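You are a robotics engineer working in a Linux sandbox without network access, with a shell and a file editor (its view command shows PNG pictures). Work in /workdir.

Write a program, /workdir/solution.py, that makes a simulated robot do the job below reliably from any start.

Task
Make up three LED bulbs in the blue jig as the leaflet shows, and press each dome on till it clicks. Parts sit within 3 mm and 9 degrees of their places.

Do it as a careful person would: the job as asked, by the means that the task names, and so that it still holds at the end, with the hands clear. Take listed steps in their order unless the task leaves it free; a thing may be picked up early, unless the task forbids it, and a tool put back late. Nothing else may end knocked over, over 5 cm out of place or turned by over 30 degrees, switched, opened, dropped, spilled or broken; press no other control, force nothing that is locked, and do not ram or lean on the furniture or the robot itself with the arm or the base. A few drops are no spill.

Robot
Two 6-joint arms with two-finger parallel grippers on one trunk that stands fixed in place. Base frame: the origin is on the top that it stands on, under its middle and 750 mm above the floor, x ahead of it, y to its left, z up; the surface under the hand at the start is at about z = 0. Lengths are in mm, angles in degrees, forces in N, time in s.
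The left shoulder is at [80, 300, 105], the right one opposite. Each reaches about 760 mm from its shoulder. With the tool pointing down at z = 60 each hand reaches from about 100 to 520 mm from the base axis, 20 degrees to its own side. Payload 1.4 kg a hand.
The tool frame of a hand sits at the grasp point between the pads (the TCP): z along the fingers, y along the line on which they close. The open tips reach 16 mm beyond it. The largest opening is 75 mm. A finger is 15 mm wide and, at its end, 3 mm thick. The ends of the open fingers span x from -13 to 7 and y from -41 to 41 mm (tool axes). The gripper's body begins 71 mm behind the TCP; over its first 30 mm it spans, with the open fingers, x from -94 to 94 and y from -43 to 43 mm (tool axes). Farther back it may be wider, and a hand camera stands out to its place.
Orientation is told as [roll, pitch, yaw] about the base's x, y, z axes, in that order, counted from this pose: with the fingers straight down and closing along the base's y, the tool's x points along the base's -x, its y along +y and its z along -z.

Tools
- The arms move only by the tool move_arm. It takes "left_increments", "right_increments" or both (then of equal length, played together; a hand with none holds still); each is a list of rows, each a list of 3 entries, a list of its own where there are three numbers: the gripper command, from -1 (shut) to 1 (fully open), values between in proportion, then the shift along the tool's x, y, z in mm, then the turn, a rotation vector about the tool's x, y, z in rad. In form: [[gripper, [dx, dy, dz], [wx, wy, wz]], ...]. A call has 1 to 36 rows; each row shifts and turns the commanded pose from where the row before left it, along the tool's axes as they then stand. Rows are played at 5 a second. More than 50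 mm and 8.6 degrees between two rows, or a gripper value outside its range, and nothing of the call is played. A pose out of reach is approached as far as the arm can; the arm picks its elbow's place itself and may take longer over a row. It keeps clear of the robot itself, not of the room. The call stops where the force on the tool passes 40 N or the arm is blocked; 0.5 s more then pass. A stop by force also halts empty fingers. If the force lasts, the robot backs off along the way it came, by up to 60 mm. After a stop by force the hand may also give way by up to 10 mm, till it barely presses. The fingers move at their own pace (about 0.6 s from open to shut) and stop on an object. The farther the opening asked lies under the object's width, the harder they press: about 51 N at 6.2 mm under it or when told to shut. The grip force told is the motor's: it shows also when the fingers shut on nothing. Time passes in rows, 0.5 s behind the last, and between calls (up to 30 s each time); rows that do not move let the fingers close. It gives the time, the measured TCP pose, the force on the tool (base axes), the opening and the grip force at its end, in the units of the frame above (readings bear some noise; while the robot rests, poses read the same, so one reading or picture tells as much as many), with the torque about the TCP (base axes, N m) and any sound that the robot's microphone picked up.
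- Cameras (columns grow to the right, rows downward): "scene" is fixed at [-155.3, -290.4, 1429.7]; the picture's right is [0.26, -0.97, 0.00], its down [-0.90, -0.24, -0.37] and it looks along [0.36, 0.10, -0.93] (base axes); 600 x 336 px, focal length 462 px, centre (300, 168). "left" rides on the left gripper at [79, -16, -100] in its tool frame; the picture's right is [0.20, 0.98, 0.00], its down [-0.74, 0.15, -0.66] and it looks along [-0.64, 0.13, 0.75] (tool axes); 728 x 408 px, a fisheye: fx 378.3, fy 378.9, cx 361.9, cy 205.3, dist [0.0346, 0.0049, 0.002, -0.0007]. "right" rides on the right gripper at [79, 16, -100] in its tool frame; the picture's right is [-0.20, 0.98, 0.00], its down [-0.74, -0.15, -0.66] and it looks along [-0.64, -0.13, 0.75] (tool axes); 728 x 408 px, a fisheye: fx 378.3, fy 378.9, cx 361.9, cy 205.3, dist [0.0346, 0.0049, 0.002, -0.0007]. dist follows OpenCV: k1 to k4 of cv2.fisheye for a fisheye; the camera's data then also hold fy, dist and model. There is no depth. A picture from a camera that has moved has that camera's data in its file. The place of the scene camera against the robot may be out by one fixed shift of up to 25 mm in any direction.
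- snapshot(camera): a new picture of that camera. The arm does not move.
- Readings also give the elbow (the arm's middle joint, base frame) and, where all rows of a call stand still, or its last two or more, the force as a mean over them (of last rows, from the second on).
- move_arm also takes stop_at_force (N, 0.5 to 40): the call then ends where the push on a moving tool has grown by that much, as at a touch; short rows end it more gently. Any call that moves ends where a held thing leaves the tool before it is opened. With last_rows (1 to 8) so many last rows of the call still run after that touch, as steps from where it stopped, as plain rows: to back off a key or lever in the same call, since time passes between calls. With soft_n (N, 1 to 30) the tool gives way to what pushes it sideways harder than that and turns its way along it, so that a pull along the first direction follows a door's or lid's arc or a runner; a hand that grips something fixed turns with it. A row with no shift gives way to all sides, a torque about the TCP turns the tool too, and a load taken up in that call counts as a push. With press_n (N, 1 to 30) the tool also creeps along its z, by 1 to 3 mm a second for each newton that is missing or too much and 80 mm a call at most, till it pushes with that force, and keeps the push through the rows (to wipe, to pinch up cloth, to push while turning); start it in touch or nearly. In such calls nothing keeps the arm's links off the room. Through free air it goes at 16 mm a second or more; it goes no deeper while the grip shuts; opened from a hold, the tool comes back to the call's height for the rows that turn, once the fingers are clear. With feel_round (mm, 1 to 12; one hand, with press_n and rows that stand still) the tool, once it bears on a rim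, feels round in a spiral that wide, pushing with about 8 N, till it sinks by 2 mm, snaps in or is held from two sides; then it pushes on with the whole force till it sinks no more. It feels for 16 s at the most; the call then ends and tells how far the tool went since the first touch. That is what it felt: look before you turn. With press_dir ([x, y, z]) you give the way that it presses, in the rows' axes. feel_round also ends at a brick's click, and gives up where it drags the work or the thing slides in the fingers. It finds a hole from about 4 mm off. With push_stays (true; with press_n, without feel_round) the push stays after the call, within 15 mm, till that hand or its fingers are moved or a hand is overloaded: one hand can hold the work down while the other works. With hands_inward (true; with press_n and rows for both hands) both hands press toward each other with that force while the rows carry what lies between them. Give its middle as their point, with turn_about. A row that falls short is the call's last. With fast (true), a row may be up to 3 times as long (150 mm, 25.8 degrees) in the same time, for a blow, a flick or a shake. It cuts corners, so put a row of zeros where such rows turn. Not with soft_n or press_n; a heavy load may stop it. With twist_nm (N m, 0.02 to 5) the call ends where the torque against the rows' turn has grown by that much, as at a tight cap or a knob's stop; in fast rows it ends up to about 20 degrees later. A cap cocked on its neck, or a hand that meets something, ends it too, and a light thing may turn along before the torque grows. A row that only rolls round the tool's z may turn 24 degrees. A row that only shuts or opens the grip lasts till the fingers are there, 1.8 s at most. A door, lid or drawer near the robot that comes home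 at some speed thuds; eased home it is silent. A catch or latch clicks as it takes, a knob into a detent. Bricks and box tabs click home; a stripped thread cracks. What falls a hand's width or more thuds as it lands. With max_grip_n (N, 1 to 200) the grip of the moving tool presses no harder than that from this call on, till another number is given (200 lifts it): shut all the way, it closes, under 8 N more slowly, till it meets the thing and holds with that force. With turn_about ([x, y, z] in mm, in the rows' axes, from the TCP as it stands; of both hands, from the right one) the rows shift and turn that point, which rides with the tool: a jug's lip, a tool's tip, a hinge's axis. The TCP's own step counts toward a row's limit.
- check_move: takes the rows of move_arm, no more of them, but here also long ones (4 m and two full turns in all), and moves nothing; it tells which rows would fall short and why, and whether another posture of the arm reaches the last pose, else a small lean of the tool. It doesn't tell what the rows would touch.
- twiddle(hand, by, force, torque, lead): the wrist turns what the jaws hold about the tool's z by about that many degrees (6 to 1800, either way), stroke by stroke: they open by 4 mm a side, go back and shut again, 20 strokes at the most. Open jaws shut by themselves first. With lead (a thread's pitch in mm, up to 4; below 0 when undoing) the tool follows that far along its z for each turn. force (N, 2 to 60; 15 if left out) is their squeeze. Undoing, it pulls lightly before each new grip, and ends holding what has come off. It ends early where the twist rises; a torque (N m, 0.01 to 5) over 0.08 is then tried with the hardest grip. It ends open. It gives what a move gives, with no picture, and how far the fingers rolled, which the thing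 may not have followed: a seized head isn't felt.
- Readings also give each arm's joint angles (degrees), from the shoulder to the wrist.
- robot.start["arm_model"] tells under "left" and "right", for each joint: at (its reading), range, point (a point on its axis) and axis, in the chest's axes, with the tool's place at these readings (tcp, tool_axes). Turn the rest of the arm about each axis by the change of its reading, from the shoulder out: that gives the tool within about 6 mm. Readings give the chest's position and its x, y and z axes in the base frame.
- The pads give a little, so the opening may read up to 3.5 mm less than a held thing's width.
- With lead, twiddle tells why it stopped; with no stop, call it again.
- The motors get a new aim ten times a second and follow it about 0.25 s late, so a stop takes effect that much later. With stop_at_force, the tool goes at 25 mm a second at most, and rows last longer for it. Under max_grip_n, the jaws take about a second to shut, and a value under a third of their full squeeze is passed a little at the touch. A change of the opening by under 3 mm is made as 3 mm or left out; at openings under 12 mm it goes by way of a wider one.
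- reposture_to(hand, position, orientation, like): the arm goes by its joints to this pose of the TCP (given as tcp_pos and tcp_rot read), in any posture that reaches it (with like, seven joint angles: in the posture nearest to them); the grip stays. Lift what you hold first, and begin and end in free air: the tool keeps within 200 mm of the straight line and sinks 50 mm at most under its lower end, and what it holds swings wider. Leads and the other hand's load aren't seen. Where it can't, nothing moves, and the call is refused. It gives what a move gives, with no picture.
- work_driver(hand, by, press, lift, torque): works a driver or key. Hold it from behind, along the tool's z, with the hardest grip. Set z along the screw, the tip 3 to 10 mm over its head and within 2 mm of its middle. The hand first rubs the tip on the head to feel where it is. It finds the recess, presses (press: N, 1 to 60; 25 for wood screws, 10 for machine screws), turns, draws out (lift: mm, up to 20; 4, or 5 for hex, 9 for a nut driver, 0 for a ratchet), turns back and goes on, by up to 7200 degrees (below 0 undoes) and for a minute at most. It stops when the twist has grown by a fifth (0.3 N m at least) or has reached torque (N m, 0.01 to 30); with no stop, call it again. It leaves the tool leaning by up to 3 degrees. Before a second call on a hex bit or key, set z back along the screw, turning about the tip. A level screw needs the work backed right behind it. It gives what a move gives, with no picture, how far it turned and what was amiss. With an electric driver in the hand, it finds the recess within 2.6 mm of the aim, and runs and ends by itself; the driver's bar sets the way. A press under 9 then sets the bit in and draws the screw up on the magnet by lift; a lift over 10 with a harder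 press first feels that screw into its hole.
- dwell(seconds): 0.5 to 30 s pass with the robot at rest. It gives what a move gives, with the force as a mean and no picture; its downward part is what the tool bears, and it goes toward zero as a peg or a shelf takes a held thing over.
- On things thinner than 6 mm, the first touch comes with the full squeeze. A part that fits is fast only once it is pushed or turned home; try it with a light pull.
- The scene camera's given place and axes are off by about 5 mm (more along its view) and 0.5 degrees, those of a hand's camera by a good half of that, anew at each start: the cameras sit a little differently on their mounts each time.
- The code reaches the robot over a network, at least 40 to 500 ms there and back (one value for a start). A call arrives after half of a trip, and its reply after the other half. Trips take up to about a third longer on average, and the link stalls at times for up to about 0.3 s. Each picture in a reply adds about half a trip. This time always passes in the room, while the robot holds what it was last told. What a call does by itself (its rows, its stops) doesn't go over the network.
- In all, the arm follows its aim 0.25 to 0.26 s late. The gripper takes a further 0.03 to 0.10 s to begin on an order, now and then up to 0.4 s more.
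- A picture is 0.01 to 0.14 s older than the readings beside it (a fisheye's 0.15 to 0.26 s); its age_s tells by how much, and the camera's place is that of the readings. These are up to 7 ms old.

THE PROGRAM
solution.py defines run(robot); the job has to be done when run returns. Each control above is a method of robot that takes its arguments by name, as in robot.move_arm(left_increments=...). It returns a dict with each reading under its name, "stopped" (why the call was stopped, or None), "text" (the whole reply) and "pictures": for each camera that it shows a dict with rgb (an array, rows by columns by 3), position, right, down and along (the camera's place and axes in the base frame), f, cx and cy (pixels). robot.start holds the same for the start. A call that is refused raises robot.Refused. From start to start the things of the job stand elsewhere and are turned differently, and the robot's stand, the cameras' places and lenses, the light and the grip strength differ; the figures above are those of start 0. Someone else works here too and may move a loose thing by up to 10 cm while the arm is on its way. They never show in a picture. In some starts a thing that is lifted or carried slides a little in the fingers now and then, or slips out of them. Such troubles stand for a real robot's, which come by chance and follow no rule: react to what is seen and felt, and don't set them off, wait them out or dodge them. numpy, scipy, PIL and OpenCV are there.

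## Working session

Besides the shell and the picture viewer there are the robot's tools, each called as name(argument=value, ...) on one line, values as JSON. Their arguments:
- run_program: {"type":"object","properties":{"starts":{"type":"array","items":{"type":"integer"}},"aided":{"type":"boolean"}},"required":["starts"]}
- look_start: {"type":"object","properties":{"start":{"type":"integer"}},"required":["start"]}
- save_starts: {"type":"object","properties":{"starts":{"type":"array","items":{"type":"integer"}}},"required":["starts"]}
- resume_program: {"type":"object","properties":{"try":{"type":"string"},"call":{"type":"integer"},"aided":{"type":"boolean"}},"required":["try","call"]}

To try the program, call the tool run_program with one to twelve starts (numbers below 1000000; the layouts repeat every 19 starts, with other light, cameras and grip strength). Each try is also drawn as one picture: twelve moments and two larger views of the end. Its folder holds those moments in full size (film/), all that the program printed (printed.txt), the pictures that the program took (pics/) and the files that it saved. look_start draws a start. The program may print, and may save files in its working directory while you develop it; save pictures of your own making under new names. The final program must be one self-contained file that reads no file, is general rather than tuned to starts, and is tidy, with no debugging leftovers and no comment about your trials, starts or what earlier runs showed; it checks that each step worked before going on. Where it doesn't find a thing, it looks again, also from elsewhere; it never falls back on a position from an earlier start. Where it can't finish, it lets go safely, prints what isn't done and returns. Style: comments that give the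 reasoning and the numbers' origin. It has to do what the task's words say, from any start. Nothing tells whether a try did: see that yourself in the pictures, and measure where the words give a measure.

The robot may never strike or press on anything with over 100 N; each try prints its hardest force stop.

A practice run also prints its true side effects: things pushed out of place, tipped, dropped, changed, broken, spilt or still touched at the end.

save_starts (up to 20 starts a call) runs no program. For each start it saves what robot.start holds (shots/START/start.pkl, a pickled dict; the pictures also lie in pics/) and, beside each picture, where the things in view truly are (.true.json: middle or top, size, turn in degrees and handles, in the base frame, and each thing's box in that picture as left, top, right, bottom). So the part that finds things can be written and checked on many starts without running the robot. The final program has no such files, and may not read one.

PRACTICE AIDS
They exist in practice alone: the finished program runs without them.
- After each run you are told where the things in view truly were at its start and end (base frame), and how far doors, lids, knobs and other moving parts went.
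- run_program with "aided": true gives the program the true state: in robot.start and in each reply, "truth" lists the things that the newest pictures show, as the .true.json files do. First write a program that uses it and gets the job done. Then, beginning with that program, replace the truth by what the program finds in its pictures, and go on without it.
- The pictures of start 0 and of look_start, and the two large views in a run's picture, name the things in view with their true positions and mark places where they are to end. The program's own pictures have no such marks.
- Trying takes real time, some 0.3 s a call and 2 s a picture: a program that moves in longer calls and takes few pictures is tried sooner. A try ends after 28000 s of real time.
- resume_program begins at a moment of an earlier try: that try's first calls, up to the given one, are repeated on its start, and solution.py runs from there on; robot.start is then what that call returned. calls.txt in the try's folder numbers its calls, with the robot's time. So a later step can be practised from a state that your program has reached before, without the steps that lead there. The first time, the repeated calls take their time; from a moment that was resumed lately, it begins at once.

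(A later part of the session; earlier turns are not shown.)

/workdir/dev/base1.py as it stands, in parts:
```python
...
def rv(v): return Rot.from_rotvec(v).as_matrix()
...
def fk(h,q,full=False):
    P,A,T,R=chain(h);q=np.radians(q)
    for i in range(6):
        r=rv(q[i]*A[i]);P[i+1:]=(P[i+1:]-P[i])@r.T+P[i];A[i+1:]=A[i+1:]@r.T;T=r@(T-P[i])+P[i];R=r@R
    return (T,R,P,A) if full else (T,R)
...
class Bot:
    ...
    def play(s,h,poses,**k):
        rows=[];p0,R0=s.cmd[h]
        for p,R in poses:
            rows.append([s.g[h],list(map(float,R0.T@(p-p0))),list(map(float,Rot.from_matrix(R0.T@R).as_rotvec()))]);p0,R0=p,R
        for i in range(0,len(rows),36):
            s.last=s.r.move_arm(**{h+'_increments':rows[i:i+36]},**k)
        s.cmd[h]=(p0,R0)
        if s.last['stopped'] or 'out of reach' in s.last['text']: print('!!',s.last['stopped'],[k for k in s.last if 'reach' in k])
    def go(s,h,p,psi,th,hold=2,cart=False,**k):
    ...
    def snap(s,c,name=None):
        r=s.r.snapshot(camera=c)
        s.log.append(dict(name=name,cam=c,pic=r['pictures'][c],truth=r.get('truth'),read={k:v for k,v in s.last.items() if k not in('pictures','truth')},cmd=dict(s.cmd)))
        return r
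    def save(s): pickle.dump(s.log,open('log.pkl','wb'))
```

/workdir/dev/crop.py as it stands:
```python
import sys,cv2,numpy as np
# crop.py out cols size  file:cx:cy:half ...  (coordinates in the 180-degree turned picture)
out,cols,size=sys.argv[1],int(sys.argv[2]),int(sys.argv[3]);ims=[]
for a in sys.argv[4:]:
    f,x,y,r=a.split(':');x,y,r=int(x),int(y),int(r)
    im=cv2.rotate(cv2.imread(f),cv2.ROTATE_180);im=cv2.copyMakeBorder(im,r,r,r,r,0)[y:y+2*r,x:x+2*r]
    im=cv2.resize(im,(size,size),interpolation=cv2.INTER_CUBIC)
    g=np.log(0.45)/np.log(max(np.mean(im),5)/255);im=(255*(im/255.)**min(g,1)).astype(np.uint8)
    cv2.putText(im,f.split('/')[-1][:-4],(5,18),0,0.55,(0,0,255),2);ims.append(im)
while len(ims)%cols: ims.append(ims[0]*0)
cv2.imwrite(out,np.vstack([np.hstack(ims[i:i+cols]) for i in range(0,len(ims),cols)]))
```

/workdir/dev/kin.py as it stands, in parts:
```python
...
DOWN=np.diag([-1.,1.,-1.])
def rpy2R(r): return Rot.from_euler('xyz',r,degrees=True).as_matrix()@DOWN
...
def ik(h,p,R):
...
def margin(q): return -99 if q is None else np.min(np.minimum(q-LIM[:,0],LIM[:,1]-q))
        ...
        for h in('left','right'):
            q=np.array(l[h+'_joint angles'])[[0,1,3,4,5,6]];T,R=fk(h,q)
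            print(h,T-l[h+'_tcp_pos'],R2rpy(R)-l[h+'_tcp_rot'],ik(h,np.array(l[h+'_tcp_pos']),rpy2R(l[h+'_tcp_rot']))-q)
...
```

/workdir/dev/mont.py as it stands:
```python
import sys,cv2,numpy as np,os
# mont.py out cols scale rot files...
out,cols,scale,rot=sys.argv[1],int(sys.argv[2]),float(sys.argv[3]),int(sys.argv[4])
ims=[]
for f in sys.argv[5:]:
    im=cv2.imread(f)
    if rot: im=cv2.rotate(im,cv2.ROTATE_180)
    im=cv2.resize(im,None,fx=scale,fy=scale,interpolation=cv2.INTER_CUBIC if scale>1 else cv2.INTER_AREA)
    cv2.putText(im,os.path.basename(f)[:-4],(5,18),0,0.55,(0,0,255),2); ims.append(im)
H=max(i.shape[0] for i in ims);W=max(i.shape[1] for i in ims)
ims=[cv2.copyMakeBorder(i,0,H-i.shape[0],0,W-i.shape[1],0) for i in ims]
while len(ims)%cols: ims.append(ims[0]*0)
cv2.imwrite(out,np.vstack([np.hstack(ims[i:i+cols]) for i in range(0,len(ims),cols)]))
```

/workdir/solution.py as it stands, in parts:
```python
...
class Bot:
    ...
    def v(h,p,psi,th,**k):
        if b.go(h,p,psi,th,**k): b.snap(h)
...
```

View /workdir/v/a.png

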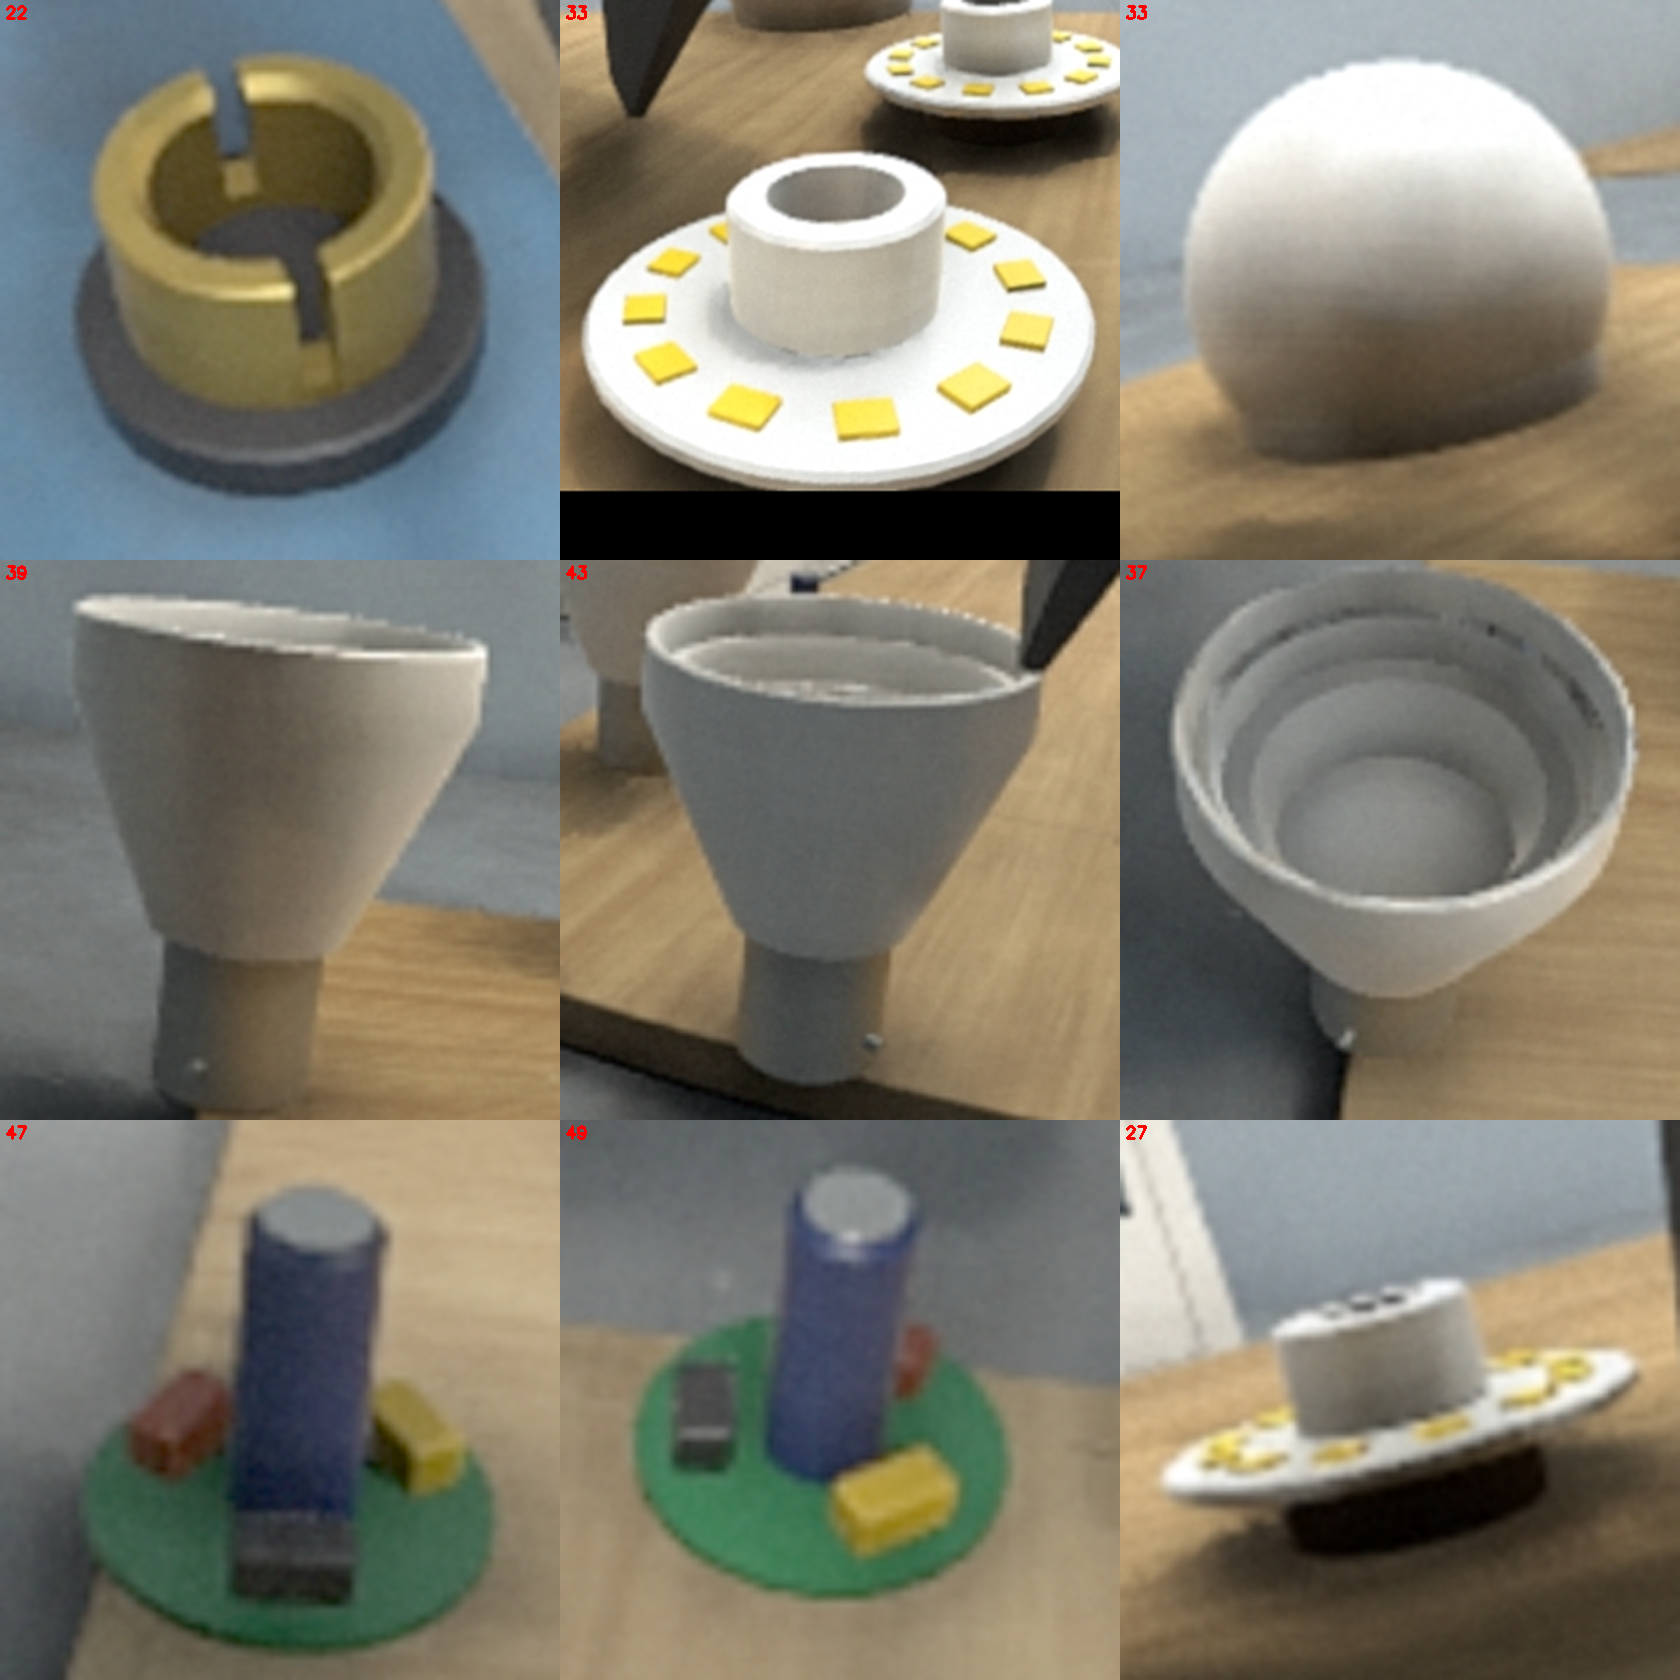

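```bash
cd /workdir; cat > dev/cam.py <<'EOF'
import numpy as np,cv2
from scipy.spatial.transform import Rotation as Rot
class Cam:
    def __init__(s,pic):
        s.rgb=pic['rgb'];s.p=np.array(pic['position'],float)
        R=np.array([pic['right'],pic['down'],pic['along']],float).T
        u,_,vt=np.linalg.svd(R);s.R=u@vt
        s.f=np.array([pic['f'],pic.get('fy',pic['f'])]);s.c=np.array([pic['cx'],pic['cy']]);s.k=np.array(pic['dist']) if 'dist' in pic else None
    def px(s,X):
        X=np.asarray(X,float);r=np.hypot(X[...,0],X[...,1])+1e-9;t=np.arctan2(r,X[...,2]);t2=t*t;k=s.k
        d=t*(1+t2*(k[0]+t2*(k[1]+t2*(k[2]+t2*k[3]))))
        return X[...,:2]*(d/r)[...,None]*s.f+s.c
    def proj(s,X): return s.px((np.asarray(X,float)-s.p)@s.R)
    def ray(s,uv):
        m=(np.asarray(uv,float)-s.c)/s.f;d=np.hypot(m[...,0],m[...,1])+1e-12;t=d.copy();k=s.k
        for _ in range(8):
            t2=t*t;t=d/(1+t2*(k[0]+t2*(k[1]+t2*(k[2]+t2*k[3]))))
        return np.concatenate([m*(np.sin(t)/d)[...,None],np.cos(t)[...,None]],-1)
    def hit(s,uv,z):
        d=s.ray(uv)@s.R.T;return s.p+d*((z-s.p[2])/d[...,2])[...,None]
EOF
cat > dev/ba.py <<'EOF'
# offline: true camera poses from texture on the board plane (z=12), by matching top views
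import sys,pickle,numpy as np,cv2
sys.path.insert(0,'dev')
from cam import *;from kin import *
from scipy.optimize import least_squares
from scipy.sparse import lil_matrix
np.set_printoptions(precision=2,suppress=True,linewidth=200)
L=pickle.load(open(sys.argv[1],'rb'))
cams=[Cam(e['pic']) for e in L]
sift=cv2.SIFT_create(contrastThreshold=0.008,edgeThreshold=8)
F=[]
for c,e in zip(cams,L):
    g=cv2.cvtColor(c.rgb,cv2.COLOR_RGB2GRAY)
    same=[cv2.cvtColor(x['pic']['rgb'],cv2.COLOR_RGB2GRAY) for x in L if x['cam']==e['cam']]
    hand=np.percentile(same,85,axis=0)<85
    m=255-255*cv2.dilate(hand.astype(np.uint8),np.ones((15,15)))
    k,d=sift.detectAndCompute(g,m)
    d=np.sqrt(d/d.sum(1,keepdims=True))
    F.append((np.array([p.pt for p in k]),d.astype(np.float32)))
bf=cv2.BFMatcher();par={}
def find(a):
    while par.setdefault(a,a)!=a: a=par[a]
    return a
for i in range(len(L)):
    for j in range(i+1,len(L)):
        if cams[i].R[:,2]@cams[j].R[:,2]<.5: continue
        ms=[a for a,b in bf.knnMatch(F[i][1],F[j][1],k=2) if a.distance<.75*b.distance]
        if len(ms)<15: continue
        a=cams[i].ray(F[i][0][[m.queryIdx for m in ms]]);b=cams[j].ray(F[j][0][[m.trainIdx for m in ms]])
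        E,inl=cv2.findEssentialMat(a[:,:2]/a[:,2:],b[:,:2]/b[:,2:],np.eye(3),cv2.RANSAC,.999,.003)
        if inl is None or inl.sum()<15: continue
        n=np.cross(a@cams[i].R.T,cams[j].p-cams[i].p);n/=np.linalg.norm(n,axis=1,keepdims=True)
        ep=np.abs((n*(b@cams[j].R.T)).sum(1))
        for m,o,e in zip(ms,inl.ravel(),ep):
            if o and e<.15: par[find((i,m.queryIdx))]=find((j,m.trainIdx))
T={}
for a in list(par): T.setdefault(find(a),[]).append(a)
T=[t for t in T.values() if len(t)>=3 and len({a[0] for a in t})==len(t)]
pickle.dump([[(i,F[i][0][k]) for i,k in t] for t in T],open(sys.argv[1]+'.tracks','wb'))
print(len(T),np.bincount([a[0] for t in T for a in t]))
EOF
time python3 dev/ba.py runs/005_start0/log.pkl
```

```text
2863 [438 278 247  87 292 279 282 389 327 121 327 403 375 544 303 121 392 515 325 353 405 144  97 561 440 202 131  89 176  48  82 295 194  39 290 451 271 211 211  95 108 283  68  14 267 150  51 101  71
   0  41 244 169 198 132 105 137  60]
real	2m42.423s
user	3m19.846s
sys	0m1.526s
```

```bash
cd /workdir; cat > dev/ba2.py <<'EOF'
import sys,pickle,numpy as np,cv2
sys.path.insert(0,'dev')
from cam import *;from kin import *
import scipy.sparse as sp,scipy.sparse.linalg as sl
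np.set_printoptions(precision=2,suppress=True,linewidth=200)
L=pickle.load(open(sys.argv[1],'rb'));T=pickle.load(open(sys.argv[1]+'.tracks','rb'))
cams=[Cam(e['pic']) for e in L];n=len(L)
P0=np.array([c.p for c in cams]);R0=np.array([c.R for c in cams]);P=P0.copy();R=R0.copy()
ci=np.array([a[0] for t in T for a in t]);pi=np.array([k for k,t in enumerate(T) for a in t]);b=np.array([cams[a[0]].ray(a[1]) for t in T for a in t])
def tri():
    d=np.einsum('nij,nj->ni',R[ci],b);M=np.eye(3)-d[:,:,None]*d[:,None];A=np.zeros((len(T),3,3));B=np.zeros((len(T),3))
    X0=np.zeros((len(T),3));X0[pi]=P[ci]+d*300
    np.add.at(A,pi,M);np.add.at(B,pi,np.einsum('nij,nj->ni',M,P[ci]));return np.linalg.solve(A+1e-3*np.eye(3),(B+1e-3*X0)[...,None])[...,0]
X=tri()
def sk(v):
    z=np.zeros(len(v));return np.stack([z,-v[:,2],v[:,1],v[:,2],z,-v[:,0],-v[:,1],v[:,0],z],1).reshape(-1,3,3)
for it in range(40):
    d=np.einsum('nij,nj->ni',R[ci],b);v=X[pi]-P[ci];l=np.linalg.norm(v,axis=1);u=v/l[:,None]
    r=(u-d)*380;e=np.linalg.norm(r,axis=1);s=max(.4,12*.8**it);w=1/np.sqrt(1+(e/s)**2)/.4*(l>30)
    JX=(np.eye(3)-u[:,:,None]*u[:,None])/l[:,None,None]*380*w[:,None,None];JR=sk(d)*380*w[:,None,None];m=len(ci)
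    rows=np.repeat(np.arange(3*m).reshape(m,3,1),9,2);cols=np.concatenate([6*ci[:,None]+np.arange(6),6*n+3*pi[:,None]+np.arange(3)],1)[:,None,:].repeat(3,1)
    J=sp.csr_matrix((np.concatenate([-JX,JR,JX],2).ravel(),(rows.ravel(),cols.ravel())),shape=(3*m,6*n+3*len(T)))
    pw=np.concatenate([np.tile([1/8**2]*3+[1/.06**2]*3,n),np.full(3*len(T),1e-5)])
    pr=np.concatenate([np.hstack([P-P0,Rot.from_matrix(R@R0.transpose(0,2,1)).as_rotvec()]).ravel(),np.zeros(3*len(T))])
    dx=-sl.spsolve((J.T@J+sp.diags(pw)).tocsc(),J.T@(r*w[:,None]).ravel()+pw*pr)
    c=dx[:6*n].reshape(n,6);P+=c[:,:3];R=Rot.from_rotvec(c[:,3:]).as_matrix()@R;X+=dx[6*n:].reshape(-1,3)
    if it in(5,12): X=tri()
print('median err',np.median(e),np.mean(e<1))
good=np.bincount(ci,e<1,n)
ok=np.bincount(pi,e>1)==0
pickle.dump((P,R,X[ok],good),open(sys.argv[1]+'.ba','wb'))
Y=X[ok];Y=Y[(Y[:,0]>210)&(Y[:,0]<500)&(Y[:,1]>-620)&(Y[:,1]<240)&(abs(Y[:,2]-12)<15)];A=np.c_[Y[:,:2],np.ones(len(Y))];w=np.ones(len(Y))
for _ in range(30): c=np.linalg.lstsq(A*w[:,None],Y[:,2]*w,rcond=None)[0];w=1/np.sqrt(1+((A@c-Y[:,2])/.5)**2)
print(c*[57,57,1],np.median(abs(A@c-Y[:,2])),len(Y))
for i in range(n): print(i,L[i]['cam'][0],int(good[i]),P[i]-P0[i],np.degrees(Rot.from_matrix(R[i]@R0[i].T).as_rotvec()),np.array(L[i]['read'][L[i]['cam']+'_joint angles'])[[0,1,3,4,5,6]].round())
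EOF
time python3 dev/ba2.py runs/005_start0/log.pkl
```

```text
median err 0.2506009614647211 0.8265407936142452
[1.58 0.06 6.76] 0.7124638960767768 809
0 r 361 [-0.04 -2.58  2.83] [ 0.24  3.47 -3.04] [ 9.  5. 85. 71. 93.  8.]
1 r 216 [  4.38 -12.77  -2.94] [-2.5   2.19 -2.88] [ 42.   1. 103.  58. 106.  38.]
2 r 193 [ -1.41 -13.54   1.42] [-2.63  3.36 -2.78] [ 38.  -2. 106.  51.  88.  -6.]
3 r 65 [ -2.99 -18.33   2.44] [-3.02  3.88 -2.7 ] [ 34.   3. 101.  62.  70. -53.]
4 r 248 [ 10.38 -14.34  -6.27] [-3.    1.04 -2.97] [ 43.  10.  92.  77. 114.  88.]
5 r 213 [ 3.79 -9.5   1.64] [-3.05  2.23 -2.89] [37. 11. 93. 69. 96. 37.]
6 r 229 [  1.86 -14.54  -5.83] [-1.93  2.83 -2.51] [ 43. -13. 116.  40. 105.  19.]
7 r 298 [ 1.69 -7.31 -1.16] [-1.22  2.84 -2.57] [ 26. -12. 115.  54. 101.  24.]
8 r 260 [-2.7  -9.16  1.75] [-1.04  4.06 -2.84] [ 21. -12. 115.  54.  80. -22.]
9 r 96 [ -3.97 -13.12   2.33] [-1.63  4.58 -2.71] [ 18.  -4. 107.  69.  67. -71.]
10 r 260 [  7.93 -10.55  -4.16] [-1.87  1.89 -2.93] [ 29.  -3. 106.  70. 113.  72.]
11 r 315 [ 3.15 -5.37  3.64] [-1.76  2.94 -2.94] [ 22.   1. 104.  66.  94.  22.]
12 r 304 [-0.29 -9.14 -5.3 ] [-0.32  3.69 -2.61] [ 24. -25. 124.  42.  94.   4.]
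13 r 448 [ 1.43 -0.76 -0.15] [ 0.85  3.32 -2.61] [  5. -18. 120.  53.  92.   4.]
14 r 245 [-3.13 -2.19  0.88] [ 0.97  4.34 -2.74] [ -0. -14. 116.  60.  73. -42.]
15 r 103 [-2.7  -6.96 -0.  ] [ 0.32  4.55 -2.63] [ -2.  -4. 107.  78.  66. -92.]
16 r 336 [ 6.69 -4.28 -2.23] [ 0.01  2.42 -2.93] [ 10. -12. 114.  64. 110.  52.]
17 r 426 [ 3.41 -0.24  4.66] [-0.05  3.3  -2.99] [  4.  -4. 109.  65.  91.   5.]
18 r 270 [-1.32  0.19 -4.27] [ 2.03  4.13 -2.38] [ -1. -29. 126.  46.  77. -16.]
19 r 274 [ 2.76 -1.78  0.18] [ 0.93  3.35 -2.94] [  5. -17. 128.  43.  92.   4.]
20 r 338 [ 6.19 -0.03  7.46] [-0.54  2.98 -2.99] [  4.   6. 107.  66.  90.   4.]
21 r 115 [ 3.45 -1.61 -7.71] [ 1.69  3.36 -2.35] [  7. -42. 149.  29.  95.   5.]
22 r 87 [-1.71 -8.66  1.92] [-0.38  3.98 -2.9 ] [  5.  -4. 116.  66.  76. -85.]
23 r 482 [ 2.21 -0.57  3.07] [ 0.36  3.37 -2.97] [  5.  -8. 108.  66.  91.   4.]
24 r 378 [7.34 9.77 1.7 ] [ 3.69  2.31 -2.86] [-30.  -7. 108.  60.  87. -10.]
25 r 158 [6.37 6.45 5.15] [ 2.54  2.93 -3.29] [-22.  -0. 118.  52.  87. -21.]
26 r 109 [ 6.43  9.75 -1.2 ] [ 3.96  2.9  -2.67] [-26. -15. 137.  32.  77. -24.]
27 r 77 [10.79 14.21 -8.02] [ 6.09  2.12 -1.87] [-42. -37. 157.  19.  60. -30.]
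28 r 163 [9.68 8.52 6.33] [ 2.85  2.24 -3.37] [-32.  15. 103.  62.  90. -31.]
29 r 43 [ 3.66  6.95 -2.58] [ 3.33  2.58 -2.95] [-33.   9. 110.  63.  80. -93.]
30 r 64 [14.2   9.87  2.98] [ 3.69  1.69 -2.68] [-34.   1. 119.  43.  98.  24.]
31 r 274 [8.65 9.98 3.66] [ 3.92  2.08 -3.14] [-32.  14.  90.  56.  90.  -2.]
32 r 178 [ 9.49 12.52  2.93] [ 4.23  1.92 -2.74] [-33.  16.  96.  42.  89.  -2.]
33 r 26 [11.91 14.22 -2.29] [ 5.22  1.69 -2.19] [-35.  -1. 132.   4.  87.  -3.]
34 r 261 [7.44 9.28 3.63] [ 4.07  2.01 -3.05] [-32.  14.  83.  63.  89.  -2.]
35 r 384 [1.94 5.16 1.52] [ 2.71  3.11 -3.17] [-18.  -5.  99.  67.  85. -16.]
36 l 223 [-9.7   3.86  0.57] [-0.77 -3.15 -6.11] [ 9.  3. 93. 64. 93.  8.]
37 l 174 [-9.15  3.71  2.24] [-1.73 -3.08 -6.12] [ 9. 16. 88. 65. 92.  8.]
38 l 181 [-7.4   4.77  0.96] [ 0.34 -3.07 -6.16] [ 10.   0. 110.  41.  95.   8.]
39 l 76 [-5.67  2.26 -1.41] [ 2.2  -3.19 -5.66] [ 15. -23. 142.  17. 100.  10.]
40 l 91 [-5.75  2.81 -1.33] [ 0.49 -3.12 -6.37] [ 13. -12. 130.  31.  97.  10.]
41 l 240 [-9.2   2.84  0.83] [-0.59 -3.09 -6.29] [ 10.   2. 102.  56.  94.  10.]
42 l 57 [ 4.61 -0.95 -0.55] [-1.85 -4.87 -5.85] [  7.  11.  95.  61.  75. -51.]
43 l 10 [ 7.72 -2.44  1.11] [-1.27 -7.45 -4.49] [-10.  10. 102.  60.  52. -77.]
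44 l 223 [-8.95  4.16  1.51] [-0.81 -3.11 -6.06] [ 9.  9. 95. 58. 93.  8.]
45 l 126 [-8.58  0.98 -3.76] [-0.85 -2.97 -6.03] [ 17. -25. 122.  63.  95.  16.]
46 l 41 [-6.63  1.59 -4.23] [-2.99 -3.14 -5.78] [ 17. -10. 127.  63.  90.  16.]
47 l 90 [-5.64  0.62 -5.23] [-0.43 -2.64 -6.05] [ 24. -34. 143.  48. 100.  22.]
48 l 64 [-4.12  0.61 -5.74] [-0.63 -3.02 -6.04] [ 24. -33. 143.  48.  96.  15.]
49 l 0 [0. 0. 0.] [0. 0. 0.] [ 25. -18. 134.  71. 103. 118.]
50 l 33 [-16.    -2.27   0.63] [-1.31 -1.63 -6.16] [ 23. -29. 126.  70. 102.  54.]
51 l 209 [-9.91  3.73  0.99] [-0.61 -2.57 -5.92] [ 24.   2. 102.  57.  96.  27.]
52 l 123 [-2.48  4.38 -1.65] [-0.72 -2.62 -6.  ] [43. 11. 89. 57. 92. 16.]
53 l 168 [-5.68  3.81 -0.23] [-0.25 -3.05 -6.39] [33. 16. 80. 57. 93. 15.]
54 l 100 [-3.12  6.21  1.13] [-0.06 -3.04 -5.96] [36. 45. 36. 72. 92. 14.]
55 l 80 [-7.95  4.45  4.81] [-0.1  -2.08 -6.16] [ 37.  54.  17.  86. 101.  38.]
56 l 117 [-7.91  3.88  1.28] [-0.18 -3.77 -6.17] [10. 21. 77. 58. 87.  4.]
57 l 46 [-15.67   1.37   0.66] [-0.77 -3.44 -6.41] [ 2.  2. 95. 65. 93. 23.]
real	5m25.614s
user	5m14.521s
sys	0m8.603s
```

```bash
cd /workdir; cat > dev/errfit.py <<'EOF'
import sys,pickle,numpy as np
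sys.path.insert(0,'dev')
from cam import *;from kin import *
from scipy.optimize import least_squares
np.set_printoptions(precision=2,suppress=True,linewidth=200)
L=pickle.load(open(sys.argv[1],'rb'));P,R,X,good=pickle.load(open(sys.argv[1]+'.ba','rb'))
D=[];prev={}
for i,e in enumerate(L):
    h=e['cam'];c=Cam(e['pic']);q=np.array(e['read'][h+'_joint angles'])[[0,1,3,4,5,6]]
    T,Rt,JP,JA=fk(h,q,True)
    com=[(JP[1]+JP[2])/2,(JP[2]+JP[3])/2,JP[4],T-110*Rt[:,2]-30*Rt[:,0]];ms=[1.2,1.0,.45,.9];first=[1,2,3,5]
    tau=np.array([sum(JA[j]@np.cross(cm-JP[j],[0,0,-9.81*m]) for cm,m,f in zip(com,ms,first) if f>=j) for j in range(6)])/1000
    sg=np.sign(q-prev.get(h,q));prev[h]=q
    Jv=np.cross(JA,c.p-JP).T;Jw=JA.T
    if good[i]>60: D.append((i,h,c,Jv,Jw,tau,sg,q))
def model(x,d,use):
    i,h,c,Jv,Jw,tau,sg,q=d;o=7+(h=='left')*24;y=x[o:o+24]
    dq=np.radians(y[:6]+use[0]*y[6:12]*tau+use[1]*y[12:18]*sg)
    T0,R0=fk(h,q);T1,R1=fk(h,q+np.degrees(dq));Rd=R1@R0.T
    p=T1+Rd@(c.p-T0+c.R@y[18:21]);Rc=Rd@c.R@rv(np.radians(y[21:24]))
    G=rv(np.radians(x[3:6]));ctr=np.array([350,-150,12.])
    return np.r_[(G@(P[i]-ctr))*(1+x[6]/100)+ctr+x[:3]-p,np.degrees(Rot.from_matrix(G@R[i]@Rc.T).as_rotvec())]
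for use in((0,0),(1,0),(1,1)):
    pr=np.r_[[.02]*7,np.tile([1/4]*6+[1]*6+[1]*6+[1/2]*3+[1/.3]*3,2)]
    f=lambda x:np.r_[np.concatenate([model(x,d,use)/[1,1,1,.2,.2,.2] for d in D]),x*pr]
    s=least_squares(f,np.zeros(55),loss='soft_l1',max_nfev=12);x=s.x
    r=np.array([model(x,d,use) for d in D]);print(use,'rms',np.sqrt((r**2).mean(0)),'gauge',x[:7]);print(x[7:].reshape(8,6))
print(np.c_[[d[0] for d in D],r][::2])
G=rv(np.radians(x[3:6]));ctr=np.array([350,-150,12.]);Y=(X-ctr)@G.T*(1+x[6]/100)+ctr+x[:3]
Y=Y[(Y[:,0]>210)&(Y[:,0]<500)&(Y[:,1]>-620)&(Y[:,1]<240)&(abs(Y[:,2]-12)<15)];A=np.c_[Y[:,:2]-ctr[:2],np.ones(len(Y))];w=np.ones(len(Y))
for _ in range(30): c=np.linalg.lstsq(A*w[:,None],Y[:,2]*w,rcond=None)[0];w=1/np.sqrt(1+((A@c-Y[:,2])/.5)**2)
print(c*[57,57,1])
print(np.array([d[5] for d in D])[::6])
EOF
time python3 dev/errfit.py runs/005_start0/log.pkl
```

```text
(0, 0) rms [3.98 5.34 2.89 0.92 0.25 0.59] gauge [-0.87 -0.07 -0.24  0.63 -0.14 -1.19  0.22]
[[-1.64  1.07  0.06  2.04 -0.12  1.66]
 [ 0.    0.    0.   -0.   -0.    0.  ]
 [-0.    0.   -0.    0.    0.   -0.  ]
 [ 0.2   0.51  0.12  0.06 -0.39  1.11]
 [ 0.85 -1.32  0.06 -0.55 -0.42 -3.21]
 [ 0.    0.   -0.    0.   -0.    0.  ]
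 [ 0.    0.   -0.    0.    0.    0.  ]
 [ 0.39 -0.2  -0.11 -1.11 -2.39  0.86]]
(1, 0) rms [2.8  3.61 2.28 0.63 0.18 0.16] gauge [-3.52 -0.47 -0.57  0.28  0.51 -1.76  1.22]
[[-1.86  1.21 -0.51  3.42 -0.09  2.46]
 [ 0.   -0.07  0.03  0.17 -0.35 -0.  ]
 [-0.   -0.    0.   -0.    0.   -0.  ]
 [ 0.62  0.73  0.01 -0.21 -0.24  0.54]
 [ 0.45 -1.41  0.04 -0.56 -1.1  -4.95]
 [ 0.    0.06 -0.05 -0.14  0.04  0.02]
 [-0.    0.   -0.   -0.   -0.    0.  ]
 [ 0.96  0.01  0.23 -0.34 -2.59  0.46]]
(1, 1) rms [1.18 1.77 1.09 0.12 0.12 0.08] gauge [-12.53  -1.78  -1.35   0.04   1.92  -2.62   1.35]
[[-2.22  0.78 -1.76  5.2  -0.15  3.44]
 [-0.    0.01  0.27 -0.1  -0.23 -0.01]
 [-0.14 -0.02  0.06 -0.01 -0.11 -0.02]
 [ 0.72  0.2  -1.35 -0.23 -0.1   0.  ]
 [ 1.08 -0.9  -0.43 -0.49 -2.64 -6.87]
 [-0.    0.07 -0.02  0.18  0.08  0.03]
 [-0.11 -0.02 -0.02  0.   -0.08 -0.06]
 [ 2.3   1.01  0.88  0.13 -0.52 -0.25]]
[[ 0.   -0.06 -0.9   0.84  0.06  0.09 -0.09]
 [ 2.    0.84 -2.42  1.31 -0.18  0.08  0.04]
 [ 4.    1.11  0.57 -0.77 -0.18  0.02  0.05]
 [ 6.    0.49 -1.89  0.11 -0.16 -0.01  0.03]
 [ 8.    0.71 -2.54  0.84 -0.05 -0.09 -0.07]
 [10.    0.16  0.4  -0.8  -0.11  0.1   0.07]
 [12.    0.21 -1.64 -0.8   0.   -0.06  0.02]
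 [14.    0.13 -1.57 -0.29 -0.08 -0.01 -0.01]
 [16.    0.33  1.3  -0.34  0.04 -0.18  0.03]
 [18.    0.29 -0.34 -0.93 -0.1  -0.17 -0.08]
 [20.    0.02 -0.07  0.45  0.03 -0.24 -0.01]
 [22.    2.56 -2.83  0.32 -0.08 -0.23  0.03]
 [24.   -0.32  2.25 -0.37  0.09 -0.04 -0.06]
 [26.    0.2   1.55 -1.59 -0.1  -0.09 -0.09]
 [28.    0.03  1.25  0.26 -0.02 -0.21 -0.14]
 [31.    0.32  2.25  0.41  0.19  0.   -0.08]
 [34.   -0.15  1.53  0.55  0.15  0.01 -0.09]
 [36.    2.23  0.72  1.33 -0.11  0.02  0.06]
 [38.    1.05  0.99 -0.47 -0.23  0.03 -0.05]
 [40.    0.34  1.38 -1.43 -0.32 -0.07 -0.15]
 [44.    1.27 -0.03  1.1  -0.01 -0.08  0.07]
 [47.    0.    2.17 -1.14 -0.01  0.05  0.05]
 [51.   -0.06  0.1   1.59  0.21  0.19  0.03]
 [53.   -1.02 -0.19 -0.33  0.08  0.06 -0.12]
 [55.    0.56 -5.09  2.51 -0.   -0.16 -0.09]]
[-0.3   0.07 14.93]
[[ 0.    5.42  4.8   0.37 -0.01 -0.  ]
 [ 0.    3.61  5.37  0.79 -0.07 -0.  ]
 [ 0.    2.13  5.4   0.84 -0.02  0.  ]
 [ 0.    1.6   5.35  0.8   0.06  0.  ]
 [ 0.    3.99  4.94  0.37  0.01  0.  ]
 [ 0.    6.77  4.98  0.4  -0.    0.  ]
 [ 0.    5.16  5.16  0.61 -0.02 -0.  ]
 [ 0.    0.78  5.02  0.47 -0.03 -0.  ]
 [ 0.   10.56  4.36  0.48 -0.02 -0.01]]
real	0m26.249s
user	0m29.114s
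sys	0m0.136s
```

```bash
cd /workdir; python3 - <<'EOF'
s=open('dev/errfit.py').read()
s=s.replace("s=least_squares(f,np.zeros(55),loss='soft_l1',max_nfev=12);x=s.x","""x=np.zeros(55)
    for it in range(4):
        r0=f(x);J=np.array([(f(x+1e-3*e)-r0)/1e-3 for e in np.eye(55)]).T;w=np.ones(len(r0))
        for k in range(10):
            dx=-np.linalg.lstsq(J*w[:,None],r0*w,rcond=None)[0];w=1/np.sqrt(1+((r0+J@dx)/1.5)**2);w[-55:]=1
        x=x+dx""").replace("[1/2]*3+[1/.3]*3","[1/5]*3+[1/2]*3").replace("print(np.array([d[5] for d in D])[::6])","")
open('dev/errfit.py','w').write(s)
EOF
time python3 dev/errfit.py runs/005_start0/log.pkl
```

```text
(0, 0) rms [0.61 0.61 0.62 0.1  0.15 0.16] gauge [-19.16  -3.36  -2.57  -0.05   2.2   -2.58   0.69]
[[-2.21  0.19  0.52  4.95 -0.1   2.96]
 [ 0.   -0.    0.    0.    0.   -0.  ]
 [-0.    0.   -0.   -0.   -0.   -0.  ]
 [ 0.64 -0.84 -2.9  -0.08 -0.44  0.21]
 [ 1.76 -0.14  0.18 -1.04 -2.96 -5.92]
 [-0.   -0.    0.    0.   -0.   -0.  ]
 [-0.    0.   -0.    0.    0.   -0.  ]
 [ 3.43  0.98 -3.4  -0.18 -0.35  0.1 ]]
(1, 0) rms [0.52 0.57 0.48 0.08 0.1  0.16] gauge [-19.4   -3.56  -3.45   0.03   2.12  -2.61   0.6 ]
[[-2.26 -0.25  0.06  4.92 -0.13  2.96]
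 [-0.    0.07  0.09  0.44  0.48 -0.01]
 [-0.    0.   -0.   -0.   -0.   -0.  ]
 [ 0.41 -2.36 -1.81 -0.14 -0.4   0.26]
 [ 1.73 -0.83 -1.89 -0.87 -3.04 -5.84]
 [ 0.    0.08  0.44 -0.2   0.16 -0.03]
 [ 0.    0.    0.    0.    0.   -0.  ]
 [ 2.75  0.16 -2.11 -0.21 -0.36  0.34]]
(1, 1) rms [0.46 0.43 0.47 0.06 0.08 0.07] gauge [-19.45  -3.56  -2.59   0.04   2.12  -2.65   0.6 ]
[[-2.3  -0.22  0.2   5.   -0.16  2.98]
 [-0.    0.07  0.05  0.39  0.58 -0.01]
 [-0.17 -0.03 -0.01 -0.04 -0.09 -0.05]
 [ 0.39 -1.94 -2.33 -0.21 -0.38  0.29]
 [ 1.79 -0.77 -2.28 -0.82 -3.06 -5.87]
 [ 0.    0.07  0.5  -0.2   0.08  0.02]
 [-0.12 -0.02 -0.04  0.01 -0.07 -0.05]
 [ 2.87  0.72 -2.39 -0.2  -0.33  0.34]]
[[ 0.    0.05 -0.67 -0.39  0.11  0.04 -0.1 ]
 [ 2.   -0.5   0.2   0.79 -0.07  0.15  0.03]
 [ 4.   -0.31 -0.46 -0.42 -0.09 -0.    0.06]
 [ 6.   -0.59  0.28  0.54 -0.04  0.04  0.08]
 [ 8.   -0.03 -0.24  0.82  0.01  0.05 -0.07]
 [10.   -0.32 -0.58 -0.37 -0.09  0.12  0.08]
 [12.   -0.05 -0.04  0.13  0.05  0.03  0.06]
 [14.   -0.11 -0.02  0.48 -0.03  0.09 -0.01]
 [16.    0.19 -0.32 -0.38  0.02 -0.05  0.02]
 [18.    0.36  0.04  0.3  -0.05 -0.03 -0.06]
 [20.    0.71 -0.16 -0.3   0.03 -0.17 -0.02]
 [22.    0.05 -0.24  0.86 -0.08 -0.07  0.03]
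 [24.    0.21 -0.13 -0.44 -0.02 -0.03 -0.07]
 [26.    0.26  0.22 -0.47 -0.1  -0.   -0.09]
 [28.    0.35  0.4  -0.41 -0.13 -0.17 -0.09]
 [31.   -0.25  0.21 -0.37 -0.01 -0.08 -0.03]
 [34.   -0.64 -0.25 -0.42  0.   -0.12 -0.09]
 [36.    0.59  0.68  0.36 -0.05  0.06  0.05]
 [38.    0.32  0.94  0.19 -0.07  0.06 -0.05]
 [40.    0.45  0.56 -0.4  -0.15 -0.04 -0.11]
 [44.   -0.09  0.13  0.41  0.03 -0.06  0.04]
 [47.    0.45 -0.1  -0.72 -0.01  0.03  0.03]
 [51.    0.07  0.16  0.82  0.11  0.04  0.01]
 [53.   -0.37 -0.27 -0.34  0.04 -0.04 -0.11]
 [55.    0.56 -1.52  0.52  0.03 -0.07 -0.13]]
[-0.51  0.07 13.57]
real	0m9.842s
user	0m11.149s
sys	0m0.086s
```

```bash
cd /workdir
cat > dev/cover.py <<'EOF'
import sys,pickle,numpy as np,cv2
sys.path.insert(0,'dev')
from cam import *;from kin import *
np.set_printoptions(precision=1,suppress=True,linewidth=200)
def lean(psi,th,side=0): return rv([0,0,np.radians(psi)])@rv([np.radians(side),0,0])@rv([0,-np.radians(th),0])@DOWN
L=pickle.load(open('runs/005_start0/log.pkl','rb'))
# radius, azimuth (inward +), z, heading relative to azimuth, lean, side
S=[(300,-15,150,0,6,0),(330,-42,150,0,10,0),(230,-62,140,0,3,0),(190,-28,140,10,3,0),(190,15,140,-10,3,0),(200,55,140,0,3,0),(300,62,150,0,7,0),(370,40,160,0,15,0),(300,22,150,0,6,0),
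   (320,0,125,55,10,0),(340,35,130,-60,12,0),(330,8,200,0,20,0)]
ims=[];xs,ys=np.meshgrid(np.arange(600,100,-4.),np.arange(560,-720,-4.),indexing='ij');G=np.stack([xs,ys,0*xs+30],-1);cnt=np.zeros(xs.shape)
for h in('left','right'):
    e=[x for x in L if x['cam']==h];hand=np.percentile([cv2.cvtColor(x['pic']['rgb'],cv2.COLOR_RGB2GRAY) for x in e],85,axis=0)<85
    c=Cam(e[0]['pic']);p=np.array(e[0]['read'][h+'_tcp_pos']);R=rpy2R(e[0]['read'][h+'_tcp_rot']);mp,mR=R.T@(c.p-p),R.T@c.R;print(mp,mR.round(4).tolist())
    s=1 if h=='right' else -1
    for r,a,z,hd,th,sd in S:
        p=np.array([60+r*np.cos(np.radians(a)),-300*s+s*r*np.sin(np.radians(a)),z]);R=lean(s*(a+hd),th,s*sd);q=ik(h,p,R)
        if h=='right': print(p,q,margin(q))
        c.p,c.R=p+R@mp,R@mR;uv=c.proj(G).round().astype(int);ok=(uv[...,0]>15)&(uv[...,0]<713)&(uv[...,1]>15)&(uv[...,1]<400)
        ok&=~hand[uv[...,1].clip(0,407),uv[...,0].clip(0,727)]&(np.linalg.norm(G-c.p,axis=-1)<420);cnt+=ok
im=cv2.resize(cv2.applyColorMap((cnt.clip(0,8)*31).astype(np.uint8),cv2.COLORMAP_JET),None,fx=3,fy=3,interpolation=0)
for x0,y0 in((359,-190),(309,10)): cv2.rectangle(im,(int((560-y0-440)*.75),int((600-x0-155)*.75)),(int((560-y0+440)*.75),int((600-x0+155)*.75)),(255,255,255),1)
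cv2.imwrite('v/a.png',im)
EOF
python3 dev/cover.py
```

```text
[ 78.2 -15.6 -99.6] [[0.2034, -0.7381, -0.6433], [0.9791, 0.1525, 0.1346], [-0.0013, -0.6572, 0.7537]]
[  78.5   15.5 -100.1] [[-0.2022, -0.7384, -0.6434], [0.9793, -0.1537, -0.1314], [-0.0019, -0.6566, 0.7542]]
[ 349.8 -377.6  150. ] [-15.   10.5  86.7  76.8  90.    0. ] 11.159654646314493
[ 305.2 -520.8  150. ] [-42.   13.5  82.9  73.7  90.   -0. ] 14.347247831232067
[ 168.  -503.1  140. ] [-62.   -2.3 103.   76.3  90.   -0. ] 11.696692894351429
[ 227.8 -389.2  140. ] [-26.4 -11.1 110.7  77.4  89.6  -8.4] 10.596074956846863
[ 243.5 -250.8  140. ] [ 13.4 -11.1 110.7  77.4  90.4   8.4] 10.596074956846863
[ 174.7 -136.2  140. ] [ 55.   -8.8 108.8  77.   90.   -0. ] 11.038756216251826
[200.8 -35.1 150. ] [62.   9.5 87.7 75.7 90.   0. ] 12.267743103752508
[343.4 -62.2 160. ] [40.  18.2 74.6 72.2 90.  -0. ] 15.845244765586187
[ 338.2 -187.6  150. ] [22.  10.5 86.7 76.8 90.   0. ] 11.159654646314493
[ 380. -300.  125.] [  2.1  10.6  91.9  71.4  82.  -52.5] 16.579307731607145
[ 338.5 -105.   130. ] [ 33.8  14.1  86.4  73.2 100.2  58.2] 14.789325084813228
[ 386.8 -254.1  200. ] [ 8.   6.  80.8 73.1 90.  -0. ] 14.860927688505129
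```

View /workdir/v/a.png

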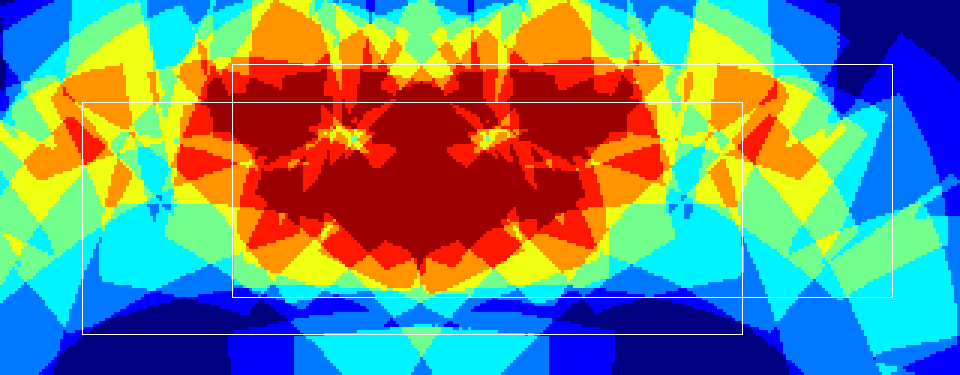

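```bash
cd /workdir; cat dev/base1.py > solution.py; cat >> solution.py <<'EOF'
S=[(300,-15,150,0,6),(420,-36,150,0,18),(330,-45,150,0,10),(230,-62,140,0,3),(190,-28,140,10,3),(215,-32,140,105,0),(320,0,130,55,10),(190,15,140,-10,3),(215,32,140,-105,0),
   (200,55,140,0,3),(300,62,150,0,7),(370,40,160,0,15),(340,35,135,-60,12),(300,22,150,0,6),(330,8,200,0,20)]
def run(robot):
    b=Bot(robot)
    for h in('right','left'):
        s=1 if h=='right' else -1
        for r,a,z,hd,th in S:
            p=[60+r*np.cos(np.radians(a)),-300*s+s*r*np.sin(np.radians(a)),z]
            if b.go(h,p,s*(a+hd),th): b.snap(h,'survey')
        b.go(h,[330,-300*s,170],0,15)
        for g in (0,-0.6,-1,1):
            b.g[h]=g;b.play(h,[b.cmd[h]]*4);b.snap(h,'grip')
    b.save()
EOF
```

```text
(no output)
```

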